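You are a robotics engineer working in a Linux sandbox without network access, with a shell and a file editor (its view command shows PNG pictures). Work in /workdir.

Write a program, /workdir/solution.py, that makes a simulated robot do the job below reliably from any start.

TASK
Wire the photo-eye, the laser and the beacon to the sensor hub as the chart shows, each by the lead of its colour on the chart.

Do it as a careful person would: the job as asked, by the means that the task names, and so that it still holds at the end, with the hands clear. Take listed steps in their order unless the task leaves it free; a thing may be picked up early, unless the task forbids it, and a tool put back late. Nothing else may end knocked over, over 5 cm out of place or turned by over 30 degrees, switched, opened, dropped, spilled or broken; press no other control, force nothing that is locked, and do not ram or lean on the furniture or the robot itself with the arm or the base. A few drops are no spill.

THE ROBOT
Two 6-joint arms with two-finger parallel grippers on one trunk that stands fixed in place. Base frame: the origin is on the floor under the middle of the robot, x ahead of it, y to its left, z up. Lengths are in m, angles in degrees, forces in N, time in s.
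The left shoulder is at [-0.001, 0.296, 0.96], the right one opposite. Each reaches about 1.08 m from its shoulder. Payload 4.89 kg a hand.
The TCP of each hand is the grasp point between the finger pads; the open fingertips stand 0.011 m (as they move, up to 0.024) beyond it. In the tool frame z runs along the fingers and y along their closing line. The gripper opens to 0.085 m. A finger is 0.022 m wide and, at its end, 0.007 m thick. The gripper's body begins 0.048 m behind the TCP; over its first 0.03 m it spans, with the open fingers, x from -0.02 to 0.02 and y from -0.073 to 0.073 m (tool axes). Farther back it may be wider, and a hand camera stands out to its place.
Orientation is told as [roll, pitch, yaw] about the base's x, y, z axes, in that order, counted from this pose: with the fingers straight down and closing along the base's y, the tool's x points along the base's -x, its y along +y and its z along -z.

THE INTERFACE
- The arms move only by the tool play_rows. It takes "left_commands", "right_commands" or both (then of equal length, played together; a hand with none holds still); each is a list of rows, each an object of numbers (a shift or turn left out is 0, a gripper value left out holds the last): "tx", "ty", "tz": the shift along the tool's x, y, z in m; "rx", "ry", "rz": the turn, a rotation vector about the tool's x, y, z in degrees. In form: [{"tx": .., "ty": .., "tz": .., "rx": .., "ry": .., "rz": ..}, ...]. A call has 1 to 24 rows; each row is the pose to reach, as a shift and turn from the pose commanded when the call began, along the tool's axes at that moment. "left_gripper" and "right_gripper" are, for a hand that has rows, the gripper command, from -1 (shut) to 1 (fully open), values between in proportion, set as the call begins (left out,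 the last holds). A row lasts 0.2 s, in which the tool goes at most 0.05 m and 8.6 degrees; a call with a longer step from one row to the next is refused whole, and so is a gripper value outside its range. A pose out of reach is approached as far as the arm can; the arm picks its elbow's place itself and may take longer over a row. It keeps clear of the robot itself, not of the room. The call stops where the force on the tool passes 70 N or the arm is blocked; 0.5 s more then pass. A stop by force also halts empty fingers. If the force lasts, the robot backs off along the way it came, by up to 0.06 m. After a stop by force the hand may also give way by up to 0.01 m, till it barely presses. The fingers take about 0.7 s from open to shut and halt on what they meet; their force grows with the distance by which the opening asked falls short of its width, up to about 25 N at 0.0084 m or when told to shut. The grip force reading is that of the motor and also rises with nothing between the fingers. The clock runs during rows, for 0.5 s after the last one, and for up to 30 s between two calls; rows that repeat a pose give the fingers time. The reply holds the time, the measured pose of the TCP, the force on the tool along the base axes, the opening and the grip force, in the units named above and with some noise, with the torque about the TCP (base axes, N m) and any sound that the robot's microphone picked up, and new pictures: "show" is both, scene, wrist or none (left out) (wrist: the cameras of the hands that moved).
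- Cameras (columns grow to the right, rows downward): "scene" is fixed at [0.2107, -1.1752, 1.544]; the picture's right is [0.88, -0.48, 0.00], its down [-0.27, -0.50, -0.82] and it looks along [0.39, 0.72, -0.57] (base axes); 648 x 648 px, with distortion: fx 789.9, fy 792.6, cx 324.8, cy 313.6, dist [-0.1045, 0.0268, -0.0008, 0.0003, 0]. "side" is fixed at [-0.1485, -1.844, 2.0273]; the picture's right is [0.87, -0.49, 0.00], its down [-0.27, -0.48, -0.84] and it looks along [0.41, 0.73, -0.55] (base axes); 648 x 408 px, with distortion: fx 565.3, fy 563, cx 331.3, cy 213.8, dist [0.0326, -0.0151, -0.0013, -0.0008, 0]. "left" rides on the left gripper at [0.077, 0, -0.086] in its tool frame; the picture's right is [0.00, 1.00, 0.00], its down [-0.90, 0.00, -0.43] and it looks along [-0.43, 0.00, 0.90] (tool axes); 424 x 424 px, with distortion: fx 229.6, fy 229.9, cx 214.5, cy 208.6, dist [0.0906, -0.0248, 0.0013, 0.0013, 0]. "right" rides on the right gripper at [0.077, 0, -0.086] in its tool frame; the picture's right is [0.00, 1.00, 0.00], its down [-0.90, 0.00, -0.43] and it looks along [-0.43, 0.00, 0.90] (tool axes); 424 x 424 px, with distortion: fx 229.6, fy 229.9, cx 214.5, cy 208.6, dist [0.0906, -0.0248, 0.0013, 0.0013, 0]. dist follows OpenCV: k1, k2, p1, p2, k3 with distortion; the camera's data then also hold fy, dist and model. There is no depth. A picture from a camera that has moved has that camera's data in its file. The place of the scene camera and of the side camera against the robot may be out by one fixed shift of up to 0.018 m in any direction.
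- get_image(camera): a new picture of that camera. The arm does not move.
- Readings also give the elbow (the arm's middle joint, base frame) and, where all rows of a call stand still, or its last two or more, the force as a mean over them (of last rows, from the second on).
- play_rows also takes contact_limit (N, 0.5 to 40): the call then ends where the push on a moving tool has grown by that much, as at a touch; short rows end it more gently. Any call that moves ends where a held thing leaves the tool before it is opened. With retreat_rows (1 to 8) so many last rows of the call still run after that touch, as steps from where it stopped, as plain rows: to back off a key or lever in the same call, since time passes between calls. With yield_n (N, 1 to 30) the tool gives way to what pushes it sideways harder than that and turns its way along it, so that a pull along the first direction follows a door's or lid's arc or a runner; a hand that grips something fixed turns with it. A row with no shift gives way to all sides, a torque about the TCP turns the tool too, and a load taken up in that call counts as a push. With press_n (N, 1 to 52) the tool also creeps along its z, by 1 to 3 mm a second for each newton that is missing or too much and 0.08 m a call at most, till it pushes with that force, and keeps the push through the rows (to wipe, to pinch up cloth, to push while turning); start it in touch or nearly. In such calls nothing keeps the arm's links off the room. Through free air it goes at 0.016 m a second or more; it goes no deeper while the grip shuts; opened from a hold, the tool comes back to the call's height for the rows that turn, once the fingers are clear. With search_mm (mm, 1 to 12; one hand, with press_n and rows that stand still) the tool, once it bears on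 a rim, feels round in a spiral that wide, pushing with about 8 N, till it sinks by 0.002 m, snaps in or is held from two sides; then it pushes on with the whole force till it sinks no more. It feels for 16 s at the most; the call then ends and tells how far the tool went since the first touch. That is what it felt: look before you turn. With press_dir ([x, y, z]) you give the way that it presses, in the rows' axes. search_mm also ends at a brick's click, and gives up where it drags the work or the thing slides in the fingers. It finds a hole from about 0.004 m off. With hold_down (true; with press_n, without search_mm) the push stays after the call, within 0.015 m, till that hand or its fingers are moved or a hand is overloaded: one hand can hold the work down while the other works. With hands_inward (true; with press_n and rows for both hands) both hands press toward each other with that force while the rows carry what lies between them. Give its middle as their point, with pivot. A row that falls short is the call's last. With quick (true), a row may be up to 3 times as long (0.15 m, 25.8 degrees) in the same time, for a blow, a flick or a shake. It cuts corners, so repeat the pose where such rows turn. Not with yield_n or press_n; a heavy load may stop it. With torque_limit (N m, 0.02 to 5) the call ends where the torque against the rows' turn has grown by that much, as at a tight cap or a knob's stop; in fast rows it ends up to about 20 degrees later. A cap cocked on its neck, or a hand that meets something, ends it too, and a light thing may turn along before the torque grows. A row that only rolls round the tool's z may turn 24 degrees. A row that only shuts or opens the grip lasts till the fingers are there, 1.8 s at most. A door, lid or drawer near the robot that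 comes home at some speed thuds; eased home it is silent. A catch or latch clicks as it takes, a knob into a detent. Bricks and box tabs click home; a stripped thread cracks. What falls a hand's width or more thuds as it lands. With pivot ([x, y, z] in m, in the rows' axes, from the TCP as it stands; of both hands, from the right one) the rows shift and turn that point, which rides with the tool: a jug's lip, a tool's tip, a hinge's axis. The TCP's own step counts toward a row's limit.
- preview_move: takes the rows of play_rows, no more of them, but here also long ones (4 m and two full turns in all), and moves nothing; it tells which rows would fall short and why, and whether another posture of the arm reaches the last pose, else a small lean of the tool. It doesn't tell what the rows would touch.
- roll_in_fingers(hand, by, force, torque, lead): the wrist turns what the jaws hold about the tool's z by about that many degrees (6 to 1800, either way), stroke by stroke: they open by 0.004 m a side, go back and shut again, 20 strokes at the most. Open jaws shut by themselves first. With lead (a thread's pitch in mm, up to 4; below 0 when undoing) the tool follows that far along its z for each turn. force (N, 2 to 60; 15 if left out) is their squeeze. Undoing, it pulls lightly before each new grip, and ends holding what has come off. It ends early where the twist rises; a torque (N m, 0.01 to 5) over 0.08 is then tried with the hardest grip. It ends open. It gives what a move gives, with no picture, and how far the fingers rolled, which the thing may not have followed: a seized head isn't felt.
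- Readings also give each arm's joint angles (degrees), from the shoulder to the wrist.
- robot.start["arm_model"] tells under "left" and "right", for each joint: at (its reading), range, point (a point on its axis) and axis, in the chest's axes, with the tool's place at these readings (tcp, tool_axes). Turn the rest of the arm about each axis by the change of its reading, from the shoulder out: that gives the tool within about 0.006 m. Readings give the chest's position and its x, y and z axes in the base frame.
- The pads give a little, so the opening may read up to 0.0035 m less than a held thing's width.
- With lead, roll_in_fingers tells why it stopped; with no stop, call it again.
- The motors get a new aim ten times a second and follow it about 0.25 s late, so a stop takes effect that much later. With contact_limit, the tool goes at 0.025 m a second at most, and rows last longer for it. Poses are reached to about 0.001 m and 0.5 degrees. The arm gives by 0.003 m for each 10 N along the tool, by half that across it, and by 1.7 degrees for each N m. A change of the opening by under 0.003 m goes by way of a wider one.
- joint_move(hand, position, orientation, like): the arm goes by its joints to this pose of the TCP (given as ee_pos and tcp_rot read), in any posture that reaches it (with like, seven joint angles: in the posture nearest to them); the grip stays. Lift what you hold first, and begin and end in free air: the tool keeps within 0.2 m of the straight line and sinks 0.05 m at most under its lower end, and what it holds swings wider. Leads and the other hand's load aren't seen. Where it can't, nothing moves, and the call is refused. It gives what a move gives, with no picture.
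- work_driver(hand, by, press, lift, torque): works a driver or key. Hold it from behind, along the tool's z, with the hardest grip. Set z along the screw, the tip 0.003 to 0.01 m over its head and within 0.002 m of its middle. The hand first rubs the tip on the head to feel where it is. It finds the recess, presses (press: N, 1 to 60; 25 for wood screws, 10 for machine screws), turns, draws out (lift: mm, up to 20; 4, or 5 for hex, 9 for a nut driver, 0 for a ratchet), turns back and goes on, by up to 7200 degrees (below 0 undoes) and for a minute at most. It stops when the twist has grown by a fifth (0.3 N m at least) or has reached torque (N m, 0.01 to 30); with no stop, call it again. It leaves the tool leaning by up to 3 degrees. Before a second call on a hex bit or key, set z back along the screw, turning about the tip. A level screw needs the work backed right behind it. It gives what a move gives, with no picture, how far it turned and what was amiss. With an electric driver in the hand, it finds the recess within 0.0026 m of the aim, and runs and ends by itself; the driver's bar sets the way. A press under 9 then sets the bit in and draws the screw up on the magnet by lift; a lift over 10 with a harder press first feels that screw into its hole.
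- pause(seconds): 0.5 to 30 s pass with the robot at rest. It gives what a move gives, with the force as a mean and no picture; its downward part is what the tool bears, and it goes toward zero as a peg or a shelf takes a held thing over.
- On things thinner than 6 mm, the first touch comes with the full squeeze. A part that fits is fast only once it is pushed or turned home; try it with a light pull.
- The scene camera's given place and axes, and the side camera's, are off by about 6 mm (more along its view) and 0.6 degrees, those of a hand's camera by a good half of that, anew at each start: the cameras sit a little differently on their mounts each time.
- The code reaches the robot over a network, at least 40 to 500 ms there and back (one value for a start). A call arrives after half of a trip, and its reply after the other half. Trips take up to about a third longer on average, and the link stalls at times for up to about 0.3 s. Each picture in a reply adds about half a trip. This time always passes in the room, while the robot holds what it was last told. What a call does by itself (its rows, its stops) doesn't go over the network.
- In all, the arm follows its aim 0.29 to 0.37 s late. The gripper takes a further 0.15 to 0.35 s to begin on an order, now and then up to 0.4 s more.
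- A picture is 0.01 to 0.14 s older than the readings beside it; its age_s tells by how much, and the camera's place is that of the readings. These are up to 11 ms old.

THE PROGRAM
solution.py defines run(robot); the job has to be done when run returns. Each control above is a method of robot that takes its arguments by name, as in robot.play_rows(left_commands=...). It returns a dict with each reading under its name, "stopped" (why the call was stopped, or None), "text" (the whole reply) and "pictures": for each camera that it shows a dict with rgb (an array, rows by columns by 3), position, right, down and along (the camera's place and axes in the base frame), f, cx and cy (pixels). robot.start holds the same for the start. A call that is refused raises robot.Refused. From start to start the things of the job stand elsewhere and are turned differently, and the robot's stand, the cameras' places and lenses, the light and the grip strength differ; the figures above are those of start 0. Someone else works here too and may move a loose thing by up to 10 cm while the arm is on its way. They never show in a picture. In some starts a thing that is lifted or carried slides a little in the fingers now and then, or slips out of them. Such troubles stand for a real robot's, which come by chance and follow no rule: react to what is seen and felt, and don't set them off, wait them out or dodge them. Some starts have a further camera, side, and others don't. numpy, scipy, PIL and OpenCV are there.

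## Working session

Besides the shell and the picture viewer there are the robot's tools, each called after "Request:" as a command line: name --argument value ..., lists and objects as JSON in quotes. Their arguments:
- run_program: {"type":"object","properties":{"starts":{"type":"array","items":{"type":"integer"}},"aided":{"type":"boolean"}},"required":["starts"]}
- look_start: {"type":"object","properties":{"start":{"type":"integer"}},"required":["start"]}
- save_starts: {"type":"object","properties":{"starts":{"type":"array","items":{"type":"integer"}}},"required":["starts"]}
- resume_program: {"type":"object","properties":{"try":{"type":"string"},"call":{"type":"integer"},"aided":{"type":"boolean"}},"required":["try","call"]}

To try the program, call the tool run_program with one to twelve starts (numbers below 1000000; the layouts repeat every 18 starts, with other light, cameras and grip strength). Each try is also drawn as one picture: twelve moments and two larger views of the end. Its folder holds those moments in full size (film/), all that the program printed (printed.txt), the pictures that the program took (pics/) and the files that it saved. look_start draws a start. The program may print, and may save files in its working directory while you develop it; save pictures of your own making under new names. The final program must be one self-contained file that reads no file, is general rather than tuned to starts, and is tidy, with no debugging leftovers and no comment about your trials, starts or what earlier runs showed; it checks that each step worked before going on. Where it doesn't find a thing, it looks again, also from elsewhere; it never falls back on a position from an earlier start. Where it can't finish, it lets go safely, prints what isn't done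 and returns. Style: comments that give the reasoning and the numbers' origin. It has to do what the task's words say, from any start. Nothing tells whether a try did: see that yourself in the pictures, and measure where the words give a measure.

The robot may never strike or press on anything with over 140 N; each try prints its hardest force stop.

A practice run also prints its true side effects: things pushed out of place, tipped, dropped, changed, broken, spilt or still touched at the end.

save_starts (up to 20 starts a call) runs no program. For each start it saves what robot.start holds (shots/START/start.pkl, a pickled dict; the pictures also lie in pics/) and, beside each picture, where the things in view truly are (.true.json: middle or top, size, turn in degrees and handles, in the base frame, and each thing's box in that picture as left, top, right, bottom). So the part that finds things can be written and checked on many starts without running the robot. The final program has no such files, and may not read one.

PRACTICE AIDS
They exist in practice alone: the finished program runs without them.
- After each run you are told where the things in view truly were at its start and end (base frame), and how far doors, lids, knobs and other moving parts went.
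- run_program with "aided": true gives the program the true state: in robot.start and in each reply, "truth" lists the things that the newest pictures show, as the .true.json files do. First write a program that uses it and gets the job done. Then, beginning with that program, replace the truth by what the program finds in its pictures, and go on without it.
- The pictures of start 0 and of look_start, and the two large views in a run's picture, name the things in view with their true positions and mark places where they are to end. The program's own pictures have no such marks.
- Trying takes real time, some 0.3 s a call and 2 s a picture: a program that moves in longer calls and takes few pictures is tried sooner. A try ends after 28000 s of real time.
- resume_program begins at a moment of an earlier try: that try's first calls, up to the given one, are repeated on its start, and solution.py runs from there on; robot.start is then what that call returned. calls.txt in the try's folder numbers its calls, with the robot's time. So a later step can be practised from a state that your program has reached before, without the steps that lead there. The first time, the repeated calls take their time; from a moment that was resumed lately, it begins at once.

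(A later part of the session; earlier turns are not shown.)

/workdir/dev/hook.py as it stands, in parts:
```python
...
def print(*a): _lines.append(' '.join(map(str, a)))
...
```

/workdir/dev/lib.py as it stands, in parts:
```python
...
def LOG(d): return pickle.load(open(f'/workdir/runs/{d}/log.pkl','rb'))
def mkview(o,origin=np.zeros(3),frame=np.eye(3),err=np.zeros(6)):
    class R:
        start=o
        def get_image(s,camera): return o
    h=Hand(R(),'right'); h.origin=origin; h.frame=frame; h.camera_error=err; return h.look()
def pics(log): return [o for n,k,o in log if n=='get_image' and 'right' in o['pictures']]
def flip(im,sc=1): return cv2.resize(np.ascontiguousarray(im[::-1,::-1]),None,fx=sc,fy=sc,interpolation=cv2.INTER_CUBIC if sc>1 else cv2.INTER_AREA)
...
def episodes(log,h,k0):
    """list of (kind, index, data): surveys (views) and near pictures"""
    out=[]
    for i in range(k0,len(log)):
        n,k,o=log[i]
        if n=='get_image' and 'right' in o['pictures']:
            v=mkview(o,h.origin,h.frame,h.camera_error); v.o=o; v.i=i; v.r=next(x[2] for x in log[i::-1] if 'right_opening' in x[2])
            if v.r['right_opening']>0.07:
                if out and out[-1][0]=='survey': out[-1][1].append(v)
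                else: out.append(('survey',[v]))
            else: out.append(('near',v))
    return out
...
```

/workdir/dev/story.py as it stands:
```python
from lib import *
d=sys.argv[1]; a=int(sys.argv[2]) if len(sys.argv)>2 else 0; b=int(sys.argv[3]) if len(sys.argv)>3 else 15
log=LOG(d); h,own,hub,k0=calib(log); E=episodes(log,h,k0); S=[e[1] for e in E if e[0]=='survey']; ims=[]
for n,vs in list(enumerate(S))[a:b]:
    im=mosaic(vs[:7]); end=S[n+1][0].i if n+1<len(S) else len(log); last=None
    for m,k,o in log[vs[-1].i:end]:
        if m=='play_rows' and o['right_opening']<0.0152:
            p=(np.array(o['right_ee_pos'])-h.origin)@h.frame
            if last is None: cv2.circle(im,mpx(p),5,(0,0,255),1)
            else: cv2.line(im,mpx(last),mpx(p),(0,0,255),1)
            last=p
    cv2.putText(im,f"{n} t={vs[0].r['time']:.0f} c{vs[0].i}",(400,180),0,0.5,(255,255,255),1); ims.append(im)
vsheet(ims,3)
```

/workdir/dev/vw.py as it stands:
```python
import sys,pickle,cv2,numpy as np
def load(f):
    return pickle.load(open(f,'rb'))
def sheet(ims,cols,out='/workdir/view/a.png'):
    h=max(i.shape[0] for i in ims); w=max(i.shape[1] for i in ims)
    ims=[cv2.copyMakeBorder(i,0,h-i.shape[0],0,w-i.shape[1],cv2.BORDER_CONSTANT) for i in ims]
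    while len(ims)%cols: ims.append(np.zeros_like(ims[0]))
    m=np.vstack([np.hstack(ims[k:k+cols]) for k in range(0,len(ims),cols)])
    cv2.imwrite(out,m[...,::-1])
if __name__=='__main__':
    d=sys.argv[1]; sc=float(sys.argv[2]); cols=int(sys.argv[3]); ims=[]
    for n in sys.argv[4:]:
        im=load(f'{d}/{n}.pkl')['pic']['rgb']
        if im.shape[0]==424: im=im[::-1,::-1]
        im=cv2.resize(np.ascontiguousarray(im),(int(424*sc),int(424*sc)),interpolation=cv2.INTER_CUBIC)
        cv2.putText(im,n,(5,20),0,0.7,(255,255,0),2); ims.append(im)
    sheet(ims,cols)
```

Request:
run_program --starts '[217,218,220,222,223,225,226,227,229,230,231,233]'

```text
start 217: the program ran to its end; ended at 518 s after 247 calls; force stops 0; side effects: none; picture: runs/010_start217/film.png
truly, at the start (base frame, m): yellow lead middle [0.628, -0.258, 0.723]; yellow plug middle [0.654, -0.036, 0.727], turned -7.0 degrees; yellow plug middle [0.61, -0.481, 0.727], turned 178.0 degrees; green lead middle [0.619, -0.266, 0.724]; green plug middle [0.589, -0.045, 0.727], turned 5.0 degrees; green plug middle [0.662, -0.486, 0.727], turned -165.0 degrees; orange lead middle [0.734, -0.267, 0.723]; orange plug middle [0.743, -0.043, 0.727], turned -2.0 degrees; orange plug middle [0.724, -0.49, 0.727], turned 178.0 degrees
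truly, at the end (base frame, m): yellow lead middle [0.665, -0.14, 0.742]; yellow plug middle [0.764, -0.015, 0.766], turned -90.0 degrees; yellow plug middle [0.763, -0.278, 0.765], turned -90.0 degrees; green lead middle [0.662, -0.234, 0.743]; green plug middle [0.764, -0.115, 0.766], turned -90.0 degrees; green plug middle [0.763, -0.368, 0.766], turned -90.0 degrees; orange lead middle [0.667, -0.364, 0.745]; orange plug middle [0.764, -0.233, 0.766], turned -90.0 degrees; orange plug middle [0.763, -0.505, 0.765], turned -90.0 degrees; folded orange t-shirt middle [0.723, 0.254, 0.751], turned -89.0 degrees; folded yellow t-shirt middle [0.72, 0.257, 0.73], turned -91.0 degrees
Mog Moo Ply Ply Plg Plg Plo Plo [All three devices are wired.]

start 218: the program ran to its end; ended at 709 s after 319 calls; force stops 0; side effects: none; picture: runs/010_start218/film.png
truly, at the start (base frame, m): yellow lead middle [0.699, -0.204, 0.724]; yellow plug middle [0.711, 0.019, 0.727], turned -2.0 degrees; yellow plug middle [0.689, -0.427, 0.727], turned -180.0 degrees; green lead middle [0.646, -0.303, 0.723]; green plug middle [0.642, -0.079, 0.727], turned 1.0 degrees; green plug middle [0.65, -0.527, 0.727], turned -179.0 degrees; orange lead middle [0.716, -0.352, 0.724]; orange plug middle [0.727, -0.13, 0.728], turned -5.0 degrees; orange plug middle [0.709, -0.575, 0.727], turned 179.0 degrees; folded orange t-shirt middle [0.723, 0.254, 0.751], turned -89.0 degrees; folded yellow t-shirt middle [0.72, 0.258, 0.73], turned -91.0 degrees
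truly, at the end (base frame, m): yellow lead middle [0.665, -0.145, 0.742]; yellow plug middle [0.764, -0.015, 0.766], turned -89.0 degrees; yellow plug middle [0.764, -0.278, 0.766], turned -90.0 degrees; green lead middle [0.663, -0.235, 0.743]; green plug middle [0.764, -0.115, 0.766], turned -90.0 degrees; green plug middle [0.764, -0.367, 0.766], turned -90.0 degrees; orange lead middle [0.667, -0.363, 0.747]; orange plug middle [0.764, -0.233, 0.766], turned -89.0 degrees; orange plug middle [0.764, -0.505, 0.766], turned -90.0 degrees; folded orange t-shirt middle [0.723, 0.254, 0.751], turned -89.0 degrees; folded yellow t-shirt middle [0.72, 0.258, 0.73], turned -91.0 degrees
Mog Moo Ply Moo Ply Plg Plg Plo Plo [The orange plug did not go in: None 0.015] Plo [All three devices are wired.]

start 220: the program ran to its end; ended at 626 s after 309 calls; force stops 0; side effects: none; picture: runs/010_start220/film.png
truly, at the start (base frame, m): yellow lead middle [0.707, -0.189, 0.723]; yellow plug middle [0.709, 0.035, 0.727], turned 0.0 degrees; yellow plug middle [0.706, -0.413, 0.727], turned 180.0 degrees; green lead middle [0.66, -0.365, 0.723]; green plug middle [0.644, -0.141, 0.727], turned 4.0 degrees; green plug middle [0.675, -0.588, 0.727], turned -176.0 degrees; orange lead middle [0.752, -0.343, 0.723]; orange plug middle [0.75, -0.119, 0.727], turned 0.0 degrees; orange plug middle [0.753, -0.567, 0.727], turned -180.0 degrees
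truly, at the end (base frame, m): yellow lead middle [0.665, -0.141, 0.743]; yellow plug middle [0.764, -0.015, 0.766], turned -90.0 degrees; yellow plug middle [0.764, -0.277, 0.766], turned -90.0 degrees; green lead middle [0.663, -0.235, 0.743]; green plug middle [0.764, -0.115, 0.766], turned -89.0 degrees; green plug middle [0.764, -0.367, 0.766], turned -90.0 degrees; orange lead middle [0.667, -0.373, 0.753]; orange plug middle [0.764, -0.233, 0.766], turned 90.0 degrees; orange plug middle [0.764, -0.505, 0.766], turned 90.0 degrees; folded orange t-shirt middle [0.723, 0.254, 0.751], turned -89.0 degrees; folded yellow t-shirt middle [0.72, 0.258, 0.73], turned -91.0 degrees
Mog Moo Moo Moo Ply Ply Plg Plg Plo Moo Plo [All three devices are wired.]

start 222: the program ran to its end; ended at 729 s after 303 calls; force stops 0; side effects: none; picture: runs/010_start222/film.png
truly, at the start (base frame, m): yellow lead middle [0.64, -0.221, 0.724]; yellow plug middle [0.699, -0.005, 0.727], turned -13.0 degrees; yellow plug middle [0.591, -0.44, 0.727], turned 171.0 degrees; green lead middle [0.638, -0.351, 0.723]; green plug middle [0.606, -0.132, 0.727], turned 3.0 degrees; green plug middle [0.675, -0.57, 0.727], turned -171.0 degrees; orange lead middle [0.716, -0.327, 0.723]; orange plug middle [0.705, -0.104, 0.727], turned 3.0 degrees; orange plug middle [0.727, -0.551, 0.727], turned -177.0 degrees; folded orange t-shirt middle [0.723, 0.254, 0.751], turned -89.0 degrees; folded yellow t-shirt middle [0.72, 0.257, 0.73], turned -91.0 degrees
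truly, at the end (base frame, m): yellow lead middle [0.666, -0.142, 0.742]; yellow plug middle [0.764, -0.015, 0.766], turned -90.0 degrees; yellow plug middle [0.764, -0.278, 0.766], turned -90.0 degrees; green lead middle [0.663, -0.235, 0.743]; green plug middle [0.764, -0.115, 0.766], turned -90.0 degrees; green plug middle [0.764, -0.368, 0.766], turned -90.0 degrees; orange lead middle [0.666, -0.364, 0.747]; orange plug middle [0.764, -0.233, 0.766], turned -90.0 degrees; orange plug middle [0.764, -0.505, 0.766], turned -90.0 degrees; folded orange t-shirt middle [0.723, 0.254, 0.751], turned -89.0 degrees; folded yellow t-shirt middle [0.72, 0.257, 0.73], turned -91.0 degrees
Mog Moo Moo Ply Mog Ply Plg Plg Plo Plo [All three devices are wired.]

start 223: the program ran to its end; ended at 634 s after 283 calls; force stops 0; side effects: none; picture: runs/010_start223/film.png
truly, at the start (base frame, m): yellow lead middle [0.636, -0.186, 0.723]; yellow plug middle [0.618, 0.036, 0.727], turned 5.0 degrees; yellow plug middle [0.655, -0.409, 0.727], turned -175.0 degrees; green lead middle [0.617, -0.312, 0.723]; green plug middle [0.603, -0.088, 0.727], turned 4.0 degrees; green plug middle [0.63, -0.535, 0.727], turned -176.0 degrees; orange lead middle [0.685, -0.305, 0.723]; orange plug middle [0.671, -0.082, 0.727], turned 4.0 degrees; orange plug middle [0.7, -0.529, 0.727], turned -176.0 degrees
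truly, at the end (base frame, m): yellow lead middle [0.615, -0.141, 0.742]; yellow plug middle [0.714, -0.015, 0.765], turned -90.0 degrees; yellow plug middle [0.714, -0.278, 0.766], turned -90.0 degrees; green lead middle [0.613, -0.235, 0.743]; green plug middle [0.714, -0.115, 0.766], turned -90.0 degrees; green plug middle [0.714, -0.368, 0.766], turned -90.0 degrees; orange lead middle [0.617, -0.374, 0.752]; orange plug middle [0.713, -0.233, 0.765], turned 91.0 degrees; orange plug middle [0.714, -0.505, 0.766], turned 90.0 degrees; folded orange t-shirt middle [0.673, 0.254, 0.751], turned -89.0 degrees; folded yellow t-shirt middle [0.67, 0.257, 0.73], turned -91.0 degrees
Mog Moo Moo Ply Ply Plg Plg Plo Plo [All three devices are wired.]

start 225: the program ran to its end; ended at 637 s after 292 calls; force stops 0; side effects: none; picture: runs/010_start225/film.png
truly, at the start (base frame, m): yellow lead middle [0.752, -0.263, 0.726]; yellow plug middle [0.729, -0.044, 0.727], turned 14.0 degrees; yellow plug middle [0.704, -0.474, 0.727], turned 153.0 degrees; green lead middle [0.619, -0.294, 0.723]; green plug middle [0.626, -0.07, 0.727], turned -2.0 degrees; green plug middle [0.612, -0.517, 0.727], turned 178.0 degrees; orange lead middle [0.754, -0.331, 0.725]; orange plug middle [0.756, -0.108, 0.727], turned 0.0 degrees; orange plug middle [0.717, -0.548, 0.727], turned 161.0 degrees; folded orange t-shirt middle [0.723, 0.204, 0.751], turned -89.0 degrees; folded yellow t-shirt middle [0.72, 0.207, 0.73], turned -91.0 degrees
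truly, at the end (base frame, m): yellow lead middle [0.665, -0.192, 0.742]; yellow plug middle [0.764, -0.065, 0.766], turned -90.0 degrees; yellow plug middle [0.764, -0.328, 0.766], turned -90.0 degrees; green lead middle [0.663, -0.285, 0.742]; green plug middle [0.764, -0.165, 0.766], turned -90.0 degrees; green plug middle [0.763, -0.418, 0.765], turned -89.0 degrees; orange lead middle [0.667, -0.413, 0.746]; orange plug middle [0.763, -0.283, 0.765], turned -90.0 degrees; orange plug middle [0.763, -0.555, 0.766], turned -90.0 degrees; folded orange t-shirt middle [0.723, 0.204, 0.751], turned -89.0 degrees; folded yellow t-shirt middle [0.72, 0.207, 0.73], turned -91.0 degrees
Mog Moo Moo Ply Moo Ply Plg Plg Plo Plo [All three devices are wired.]

start 226: the program ran to its end; ended at 646 s after 266 calls; force stops 0; side effects: none; picture: runs/010_start226/film.png
truly, at the start (base frame, m): yellow lead middle [0.666, -0.212, 0.724]; yellow plug middle [0.688, 0.011, 0.727], turned -2.0 degrees; yellow plug middle [0.615, -0.429, 0.727], turned 163.0 degrees; green lead middle [0.647, -0.239, 0.723]; green plug middle [0.616, -0.02, 0.727], turned 4.0 degrees; green plug middle [0.684, -0.456, 0.727], turned -178.0 degrees; orange lead middle [0.742, -0.257, 0.723]; orange plug middle [0.749, -0.034, 0.727], turned -2.0 degrees; orange plug middle [0.735, -0.481, 0.727], turned 178.0 degrees; folded orange t-shirt middle [0.723, 0.254, 0.751], turned -89.0 degrees; folded yellow t-shirt middle [0.72, 0.258, 0.73], turned -91.0 degrees
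truly, at the end (base frame, m): yellow lead middle [0.667, -0.148, 0.747]; yellow plug middle [0.764, -0.015, 0.766], turned 88.0 degrees; yellow plug middle [0.764, -0.277, 0.766], turned 92.0 degrees; green lead middle [0.663, -0.235, 0.744]; green plug middle [0.764, -0.115, 0.766], turned -90.0 degrees; green plug middle [0.764, -0.367, 0.766], turned -90.0 degrees; orange lead middle [0.667, -0.363, 0.747]; orange plug middle [0.764, -0.233, 0.766], turned -90.0 degrees; orange plug middle [0.764, -0.505, 0.766], turned -90.0 degrees; folded orange t-shirt middle [0.723, 0.254, 0.751], turned -89.0 degrees; folded yellow t-shirt middle [0.72, 0.258, 0.73], turned -91.0 degrees
Mog Moo Ply Mog Ply Plg Plg Plo Plo [All three devices are wired.]

start 227: the program ran to its end; ended at 630 s after 284 calls; force stops 0; side effects: none; picture: runs/010_start227/film.png
truly, at the start (base frame, m): yellow lead middle [0.624, -0.246, 0.723]; yellow plug middle [0.636, -0.023, 0.727], turned -3.0 degrees; yellow plug middle [0.613, -0.47, 0.727], turned 177.0 degrees; green lead middle [0.656, -0.358, 0.723]; green plug middle [0.637, -0.135, 0.727], turned 5.0 degrees; green plug middle [0.676, -0.581, 0.727], turned -175.0 degrees; orange lead middle [0.747, -0.271, 0.723]; orange plug middle [0.745, -0.048, 0.727], turned 1.0 degrees; orange plug middle [0.749, -0.495, 0.727], turned -179.0 degrees; folded orange t-shirt middle [0.723, 0.254, 0.751], turned -89.0 degrees; folded yellow t-shirt middle [0.72, 0.257, 0.73], turned -91.0 degrees
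truly, at the end (base frame, m): yellow lead middle [0.665, -0.141, 0.742]; yellow plug middle [0.764, -0.015, 0.766], turned -90.0 degrees; yellow plug middle [0.764, -0.278, 0.766], turned -91.0 degrees; green lead middle [0.663, -0.235, 0.743]; green plug middle [0.764, -0.115, 0.766], turned -90.0 degrees; green plug middle [0.764, -0.368, 0.766], turned -90.0 degrees; orange lead middle [0.666, -0.364, 0.747]; orange plug middle [0.764, -0.233, 0.766], turned -90.0 degrees; orange plug middle [0.763, -0.505, 0.766], turned -90.0 degrees; folded orange t-shirt middle [0.723, 0.254, 0.751], turned -89.0 degrees; folded yellow t-shirt middle [0.72, 0.257, 0.73], turned -91.0 degrees
Mog Moo Ply Mog Ply Plg Plg Plo Plo [All three devices are wired.]

start 229: the program ran to its end; ended at 572 s after 248 calls; force stops 0; side effects: none; picture: runs/010_start229/film.png
truly, at the start (base frame, m): yellow lead middle [0.69, -0.179, 0.723]; yellow plug middle [0.706, 0.043, 0.727], turned -5.0 degrees; yellow plug middle [0.685, -0.402, 0.727], turned 178.0 degrees; green lead middle [0.62, -0.218, 0.723]; green plug middle [0.608, 0.005, 0.727], turned 3.0 degrees; green plug middle [0.633, -0.442, 0.727], turned -177.0 degrees; orange lead middle [0.727, -0.348, 0.723]; orange plug middle [0.724, -0.125, 0.727], turned 6.0 degrees; orange plug middle [0.703, -0.57, 0.727], turned 170.0 degrees; folded orange t-shirt middle [0.723, 0.254, 0.751], turned -89.0 degrees; folded yellow t-shirt middle [0.72, 0.258, 0.73], turned -91.0 degrees
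truly, at the end (base frame, m): yellow lead middle [0.666, -0.141, 0.742]; yellow plug middle [0.764, -0.015, 0.766], turned -90.0 degrees; yellow plug middle [0.764, -0.277, 0.766], turned -90.0 degrees; green lead middle [0.663, -0.235, 0.743]; green plug middle [0.764, -0.115, 0.766], turned -90.0 degrees; green plug middle [0.764, -0.367, 0.766], turned -90.0 degrees; orange lead middle [0.666, -0.363, 0.748]; orange plug middle [0.764, -0.233, 0.766], turned -90.0 degrees; orange plug middle [0.764, -0.505, 0.766], turned -90.0 degrees; folded orange t-shirt middle [0.723, 0.254, 0.751], turned -89.0 degrees; folded yellow t-shirt middle [0.72, 0.258, 0.73], turned -91.0 degrees
Mog Moo Ply Ply Plg Plg Plo Plo [All three devices are wired.]

start 230: the program ran to its end; ended at 811 s after 358 calls; force stops 0; side effects: none; picture: runs/010_start230/film.png
truly, at the start (base frame, m): yellow lead middle [0.715, -0.305, 0.723]; yellow plug middle [0.698, -0.085, 0.727], turned -2.0 degrees; yellow plug middle [0.738, -0.525, 0.727], turned 179.0 degrees; green lead middle [0.735, -0.3, 0.724]; green plug middle [0.757, -0.078, 0.727], turned 6.0 degrees; green plug middle [0.683, -0.518, 0.727], turned 167.0 degrees; orange lead middle [0.786, -0.388, 0.723]; orange plug middle [0.773, -0.164, 0.727], turned 2.0 degrees; orange plug middle [0.8, -0.611, 0.727], turned -176.0 degrees
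truly, at the end (base frame, m): yellow lead middle [0.715, -0.19, 0.743]; yellow plug middle [0.814, -0.065, 0.766], turned -90.0 degrees; yellow plug middle [0.814, -0.327, 0.766], turned -90.0 degrees; green lead middle [0.713, -0.285, 0.745]; green plug middle [0.814, -0.165, 0.766], turned -90.0 degrees; green plug middle [0.814, -0.417, 0.767], turned -90.0 degrees; orange lead middle [0.717, -0.42, 0.753]; orange plug middle [0.814, -0.283, 0.766], turned 90.0 degrees; orange plug middle [0.814, -0.555, 0.766], turned 90.0 degrees; folded orange t-shirt middle [0.773, 0.204, 0.751], turned -89.0 degrees; folded yellow t-shirt middle [0.77, 0.208, 0.73], turned -91.0 degrees
Mog Moo Moo Ply Ply Plg Moo Plg Plo Moo Moo Plo [All three devices are wired.]

start 231: the program ran to its end; ended at 572 s after 248 calls; force stops 0; side effects: none; picture: runs/010_start231/film.png
truly, at the start (base frame, m): yellow lead middle [0.706, -0.267, 0.727]; yellow plug middle [0.723, -0.044, 0.727], turned 175.0 degrees; yellow plug middle [0.69, -0.491, 0.727], turned -4.0 degrees; green lead middle [0.668, -0.387, 0.723]; green plug middle [0.68, -0.163, 0.727], turned -3.0 degrees; green plug middle [0.656, -0.61, 0.727], turned 177.0 degrees; orange lead middle [0.755, -0.36, 0.723]; orange plug middle [0.785, -0.139, 0.727], turned -5.0 degrees; orange plug middle [0.754, -0.583, 0.727], turned -171.0 degrees; folded orange t-shirt middle [0.773, 0.204, 0.751], turned -89.0 degrees; folded yellow t-shirt middle [0.77, 0.208, 0.73], turned -91.0 degrees
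truly, at the end (base frame, m): yellow lead middle [0.718, -0.203, 0.747]; yellow plug middle [0.814, -0.065, 0.766], turned 90.0 degrees; yellow plug middle [0.814, -0.327, 0.766], turned 90.0 degrees; green lead middle [0.713, -0.285, 0.743]; green plug middle [0.814, -0.165, 0.766], turned -90.0 degrees; green plug middle [0.814, -0.417, 0.766], turned -90.0 degrees; orange lead middle [0.717, -0.413, 0.748]; orange plug middle [0.814, -0.283, 0.766], turned -90.0 degrees; orange plug middle [0.814, -0.555, 0.766], turned -90.0 degrees; folded orange t-shirt middle [0.773, 0.204, 0.751], turned -89.0 degrees; folded yellow t-shirt middle [0.77, 0.208, 0.73], turned -91.0 degrees
Mog Moo Ply Ply Plg Plg Plo Plo [All three devices are wired.]

start 233: the program ran to its end; ended at 509 s after 243 calls; force stops 0; side effects: none; picture: runs/010_start233/film.png
truly, at the start (base frame, m): yellow lead middle [0.71, -0.274, 0.723]; yellow plug middle [0.686, -0.053, 0.727], turned 10.0 degrees; yellow plug middle [0.689, -0.493, 0.727], turned 164.0 degrees; green lead middle [0.653, -0.34, 0.723]; green plug middle [0.622, -0.119, 0.727], turned 8.0 degrees; green plug middle [0.686, -0.561, 0.727], turned -170.0 degrees; orange lead middle [0.775, -0.357, 0.723]; orange plug middle [0.791, -0.134, 0.727], turned -4.0 degrees; orange plug middle [0.758, -0.58, 0.727], turned 174.0 degrees; folded orange t-shirt middle [0.773, 0.204, 0.751], turned -89.0 degrees
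truly, at the end (base frame, m): yellow lead middle [0.715, -0.19, 0.742]; yellow plug middle [0.814, -0.065, 0.766], turned -90.0 degrees; yellow plug middle [0.814, -0.327, 0.766], turned -90.0 degrees; green lead middle [0.713, -0.285, 0.743]; green plug middle [0.814, -0.165, 0.766], turned -90.0 degrees; green plug middle [0.814, -0.417, 0.766], turned -90.0 degrees; orange lead middle [0.716, -0.413, 0.747]; orange plug middle [0.814, -0.283, 0.766], turned -90.0 degrees; orange plug middle [0.814, -0.555, 0.766], turned -90.0 degrees; folded orange t-shirt middle [0.773, 0.204, 0.751], turned -89.0 degrees; folded yellow t-shirt middle [0.77, 0.208, 0.73], turned -91.0 degrees
Mog Moo Ply Ply Plg Plg Plo Plo [All three devices are wired.]
```

```bash
cd /workdir/runs; tail -12 010_start218/full.txt; for d in 010_*; do echo $d $(grep -A99 'Plugging the orange' $d/full.txt | grep -E '^(Plugg|Moving)' | sed -n 2p | sed 's/.*\[\(.*\)\] \(-\?[0-9]*\).*/\1 \2/;s/Mov.*plug.//' ) '|' $(grep push $d/full.txt | awk '{print $2 $3}' | sed 's/\[//' | cut -c1-7); done; grep -h -A99 'Plugging the orange' 010_start2{20,30}/full.txt | grep -E '^(Plugg|Moving)'
```

```text
   push [-0.0215  0.0263  0.0627] snap
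592 5 y:0.486 g:0.484 o:0.472 -23.0 -22.5 -22.5 -21.3 -23.2
Plugging the orange lead in at y = -0.246. [-0.15  -0.316  0.007] -75
   hover [-0.0002  0.0009  0.001 ] -1 0.81
   push [-0.0273 -0.2451  0.062 ] None
The orange plug did not go in: None 0.015
657 5 y:0.488 g:0.476 o:0.470 -23.3 -22.5 -22.7 -21.8 -23.2
Plugging the orange lead in at y = -0.246. [-0.152 -0.314  0.007] -75
   hover [0.0002 0.0012 0.0006] -1 0.83
   push [-0.0193 -0.2454  0.0624] snap
709 5 y:0.482 g:0.476 o:0.484 -23.2 -22.4 -22.8 -21.9 -23.3 -22.6
All three devices are wired.
010_start217 -0.136 -0.32 0.007 -73 | -0.0221 -0.0215 -0.0211 -0.0213 -0.0211 -0.0219
010_start218 -0.15 -0.316 0.007 -75 | -0.0225 -0.0216 -0.0225 -0.0206 -0.0215 -0.0273 -0.0193
010_start220 -0.06 -0.265 0.007 -40 | -0.020. -0.0205 -0.0191 -0.0226 -0.0226 -0.0213
010_start222 -0.122 -0.312 0.007 -65 | -0.0212 -0.0224 -0.0204 -0.0223 -0.0216 -0.0222
010_start223 -0.133 -0.319 0.007 -71 | -0.0234 -0.0199 -0.0211 -0.02-0 -0.0226 -0.0212
010_start225 -0.11 -0.314 0.008 -67 | -0.0219 -0.0221 -0.0205 -0.0216 -0.0216 -0.0221
010_start226 -0.116 -0.322 0.007 -73 | -0.0220 -0.023- -0.0230 -0.0222 -0.0215 -0.0216
010_start227 -0.282 -0.276 0.005 -102 | -0.0199 -0.0221 -0.0202 -0.0213 -0.0202 -0.0216
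010_start229 -0.104 -0.318 0.007 -66 | -0.0239 -0.02-0 -0.0238 -0.0194 -0.0211 -0.0205
010_start230 -0.324 -0.059 0.008 26 | -0.0207 -0.0187 -0.0225 -0.021- -0.0213 -0.022-
010_start231 -0.112 -0.316 0.007 -68 | -0.0206 -0.0195 -0.0214 -0.0206 -0.0213 -0.02-0
010_start233 -0.099 -0.313 0.007 -62 | -0.0216 -0.0201 -0.0214 -0.0216 -0.0210 -0.0204
Plugging the orange lead in at y = 0.028. [-0.147 -0.313  0.007] 89
Moving the orange lead, held 0.05 m from its plug. [-0.06  -0.265  0.007] -40 0.08 [-0.165 -0.26 ]
Plugging the orange lead in at y = -0.244. [-0.164 -0.294  0.007] -72
Plugging the orange lead in at y = 0.028. [-0.173 -0.313  0.008] 92
Moving the orange lead, held 0.12 m from its plug. [-0.324 -0.059  0.008] 26 0.15 [-0.255  0.1  ]
Moving the orange lead, held 0.13 m from its plug. [-0.325  0.058  0.007] 0 0.16 [-0.165 -0.17 ]
Plugging the orange lead in at y = -0.244. [-0.214 -0.305  0.007] -112
```

```bash
cd /workdir/dev && cat > held.py <<'EOF'
# held.py RUN... : crops of the held plug, after the grasp and before the socket
from lib import *
import os
ims=[]
for d in sys.argv[1:]:
    log=LOG(os.path.basename(d)); row=[]
    for i,(n,k,o) in enumerate(log):
        if 'right_opening' in o: last=o
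        if n=='get_image' and 'right' in o['pictures'] and 0.01<last['right_opening']<0.02:
            im=flip(o['pictures']['right']['rgb'][225:345,180:250]).copy(); cv2.putText(im,str(i),(0,10),0,0.35,(255,255,255),1); row.append(im)
    ims.append(np.hstack(row))
vsheet(ims,2)
EOF
python held.py ../runs/010_*
```

```text
(no output)
```

View /workdir/view/a.png

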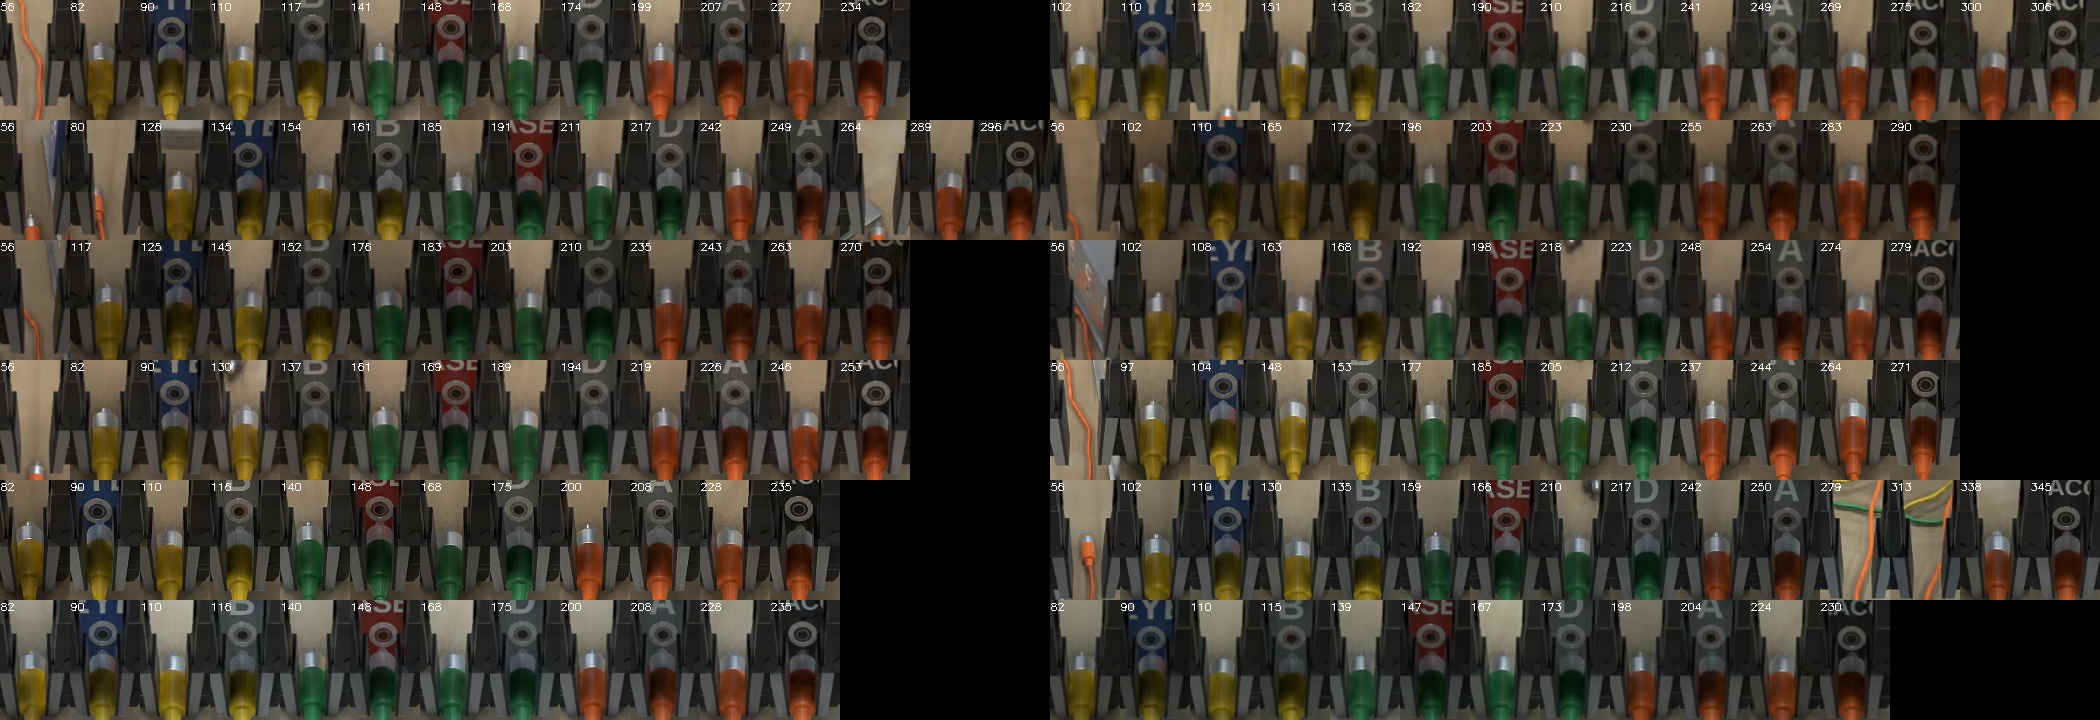

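```bash
cd /workdir/dev && python - <<'EOF'
from lib import *
log=LOG('010_start218')
for i in list(range(272,279))+list(range(304,309)):
    n,k,o=log[i]
    if n=='play_rows': print(i,len(k['right_commands']),k.get('contact_limit'),o['right_ee_pos'],o['right_tcp_rot'],o['right_wrist_force'],o['right_wrist_torque'],o['right_opening'],str(o['stopped'])[:150],o.get('heard'))
EOF
python story.py ../runs/010_start230 0 15
```

```text
272 2 None [0.7359, -0.5049, 0.8261] [0.1, 0.1, -0.1] [-0.5, -0.7, 0.1] [-0.02, 0.02, 0.0] 0.015 None None
273 5 6 [0.7348, -0.5074, 0.7843] [0.0, 0.0, -0.1] [0.2, 0.4, 0.5] [-0.03, 0.0, 0.03] 0.015 None None
274 2 None [0.7359, -0.5049, 0.7829] [0.0, 0.0, -0.1] [0.2, -0.5, 0.5] [0.02, 0.0, 0.01] 0.015 None None
276 20 16 [0.7513, -0.5044, 0.7825] [-0.2, 0.3, -0.4] [-1.0, -3.3, 3.0] [-0.04, -0.09, -0.08] 0.015 stopped in row 16 (right hand): the force on the tool changed by as much as was asked; the commanded pose now lies on the row's line, as far along as  None
277 5 None [0.7349, -0.5057, 0.7811] [-0.4, -0.1, 0.1] [0.8, -0.6, 0.0] [0.02, 0.01, -0.01] 0.015 None None
278 4 None [0.6877, -0.5045, 0.8252] [-0.2, 0.0, 0.1] [0.1, 0.4, -1.2] [0.0, 0.01, -0.02] 0.015 None None
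304 5 6 [0.7366, -0.5045, 0.7812] [0.1, -0.1, 0.2] [0.3, -0.5, 0.1] [-0.01, -0.03, -0.01] 0.0147 None None
305 2 None [0.7355, -0.5049, 0.7829] [-0.4, 0.1, -0.4] [-0.1, -0.7, -0.3] [-0.02, -0.01, -0.03] 0.0147 None None
307 20 16 [0.7593, -0.5047, 0.7829] [0.1, 0.4, -0.3] [-0.7, -0.4, 0.4] [-0.03, -0.05, 0.02] 0.0147 stopped in row 20 (right hand): the force on the tool changed by as much as was asked; the commanded pose now lies on the row's line, as far along as  snap
308 4 None [0.7592, -0.5046, 0.7829] [-0.1, 0.0, -0.3] [0.3, 0.1, -0.2] [-0.01, -0.02, -0.02] 0.0271 None None
```

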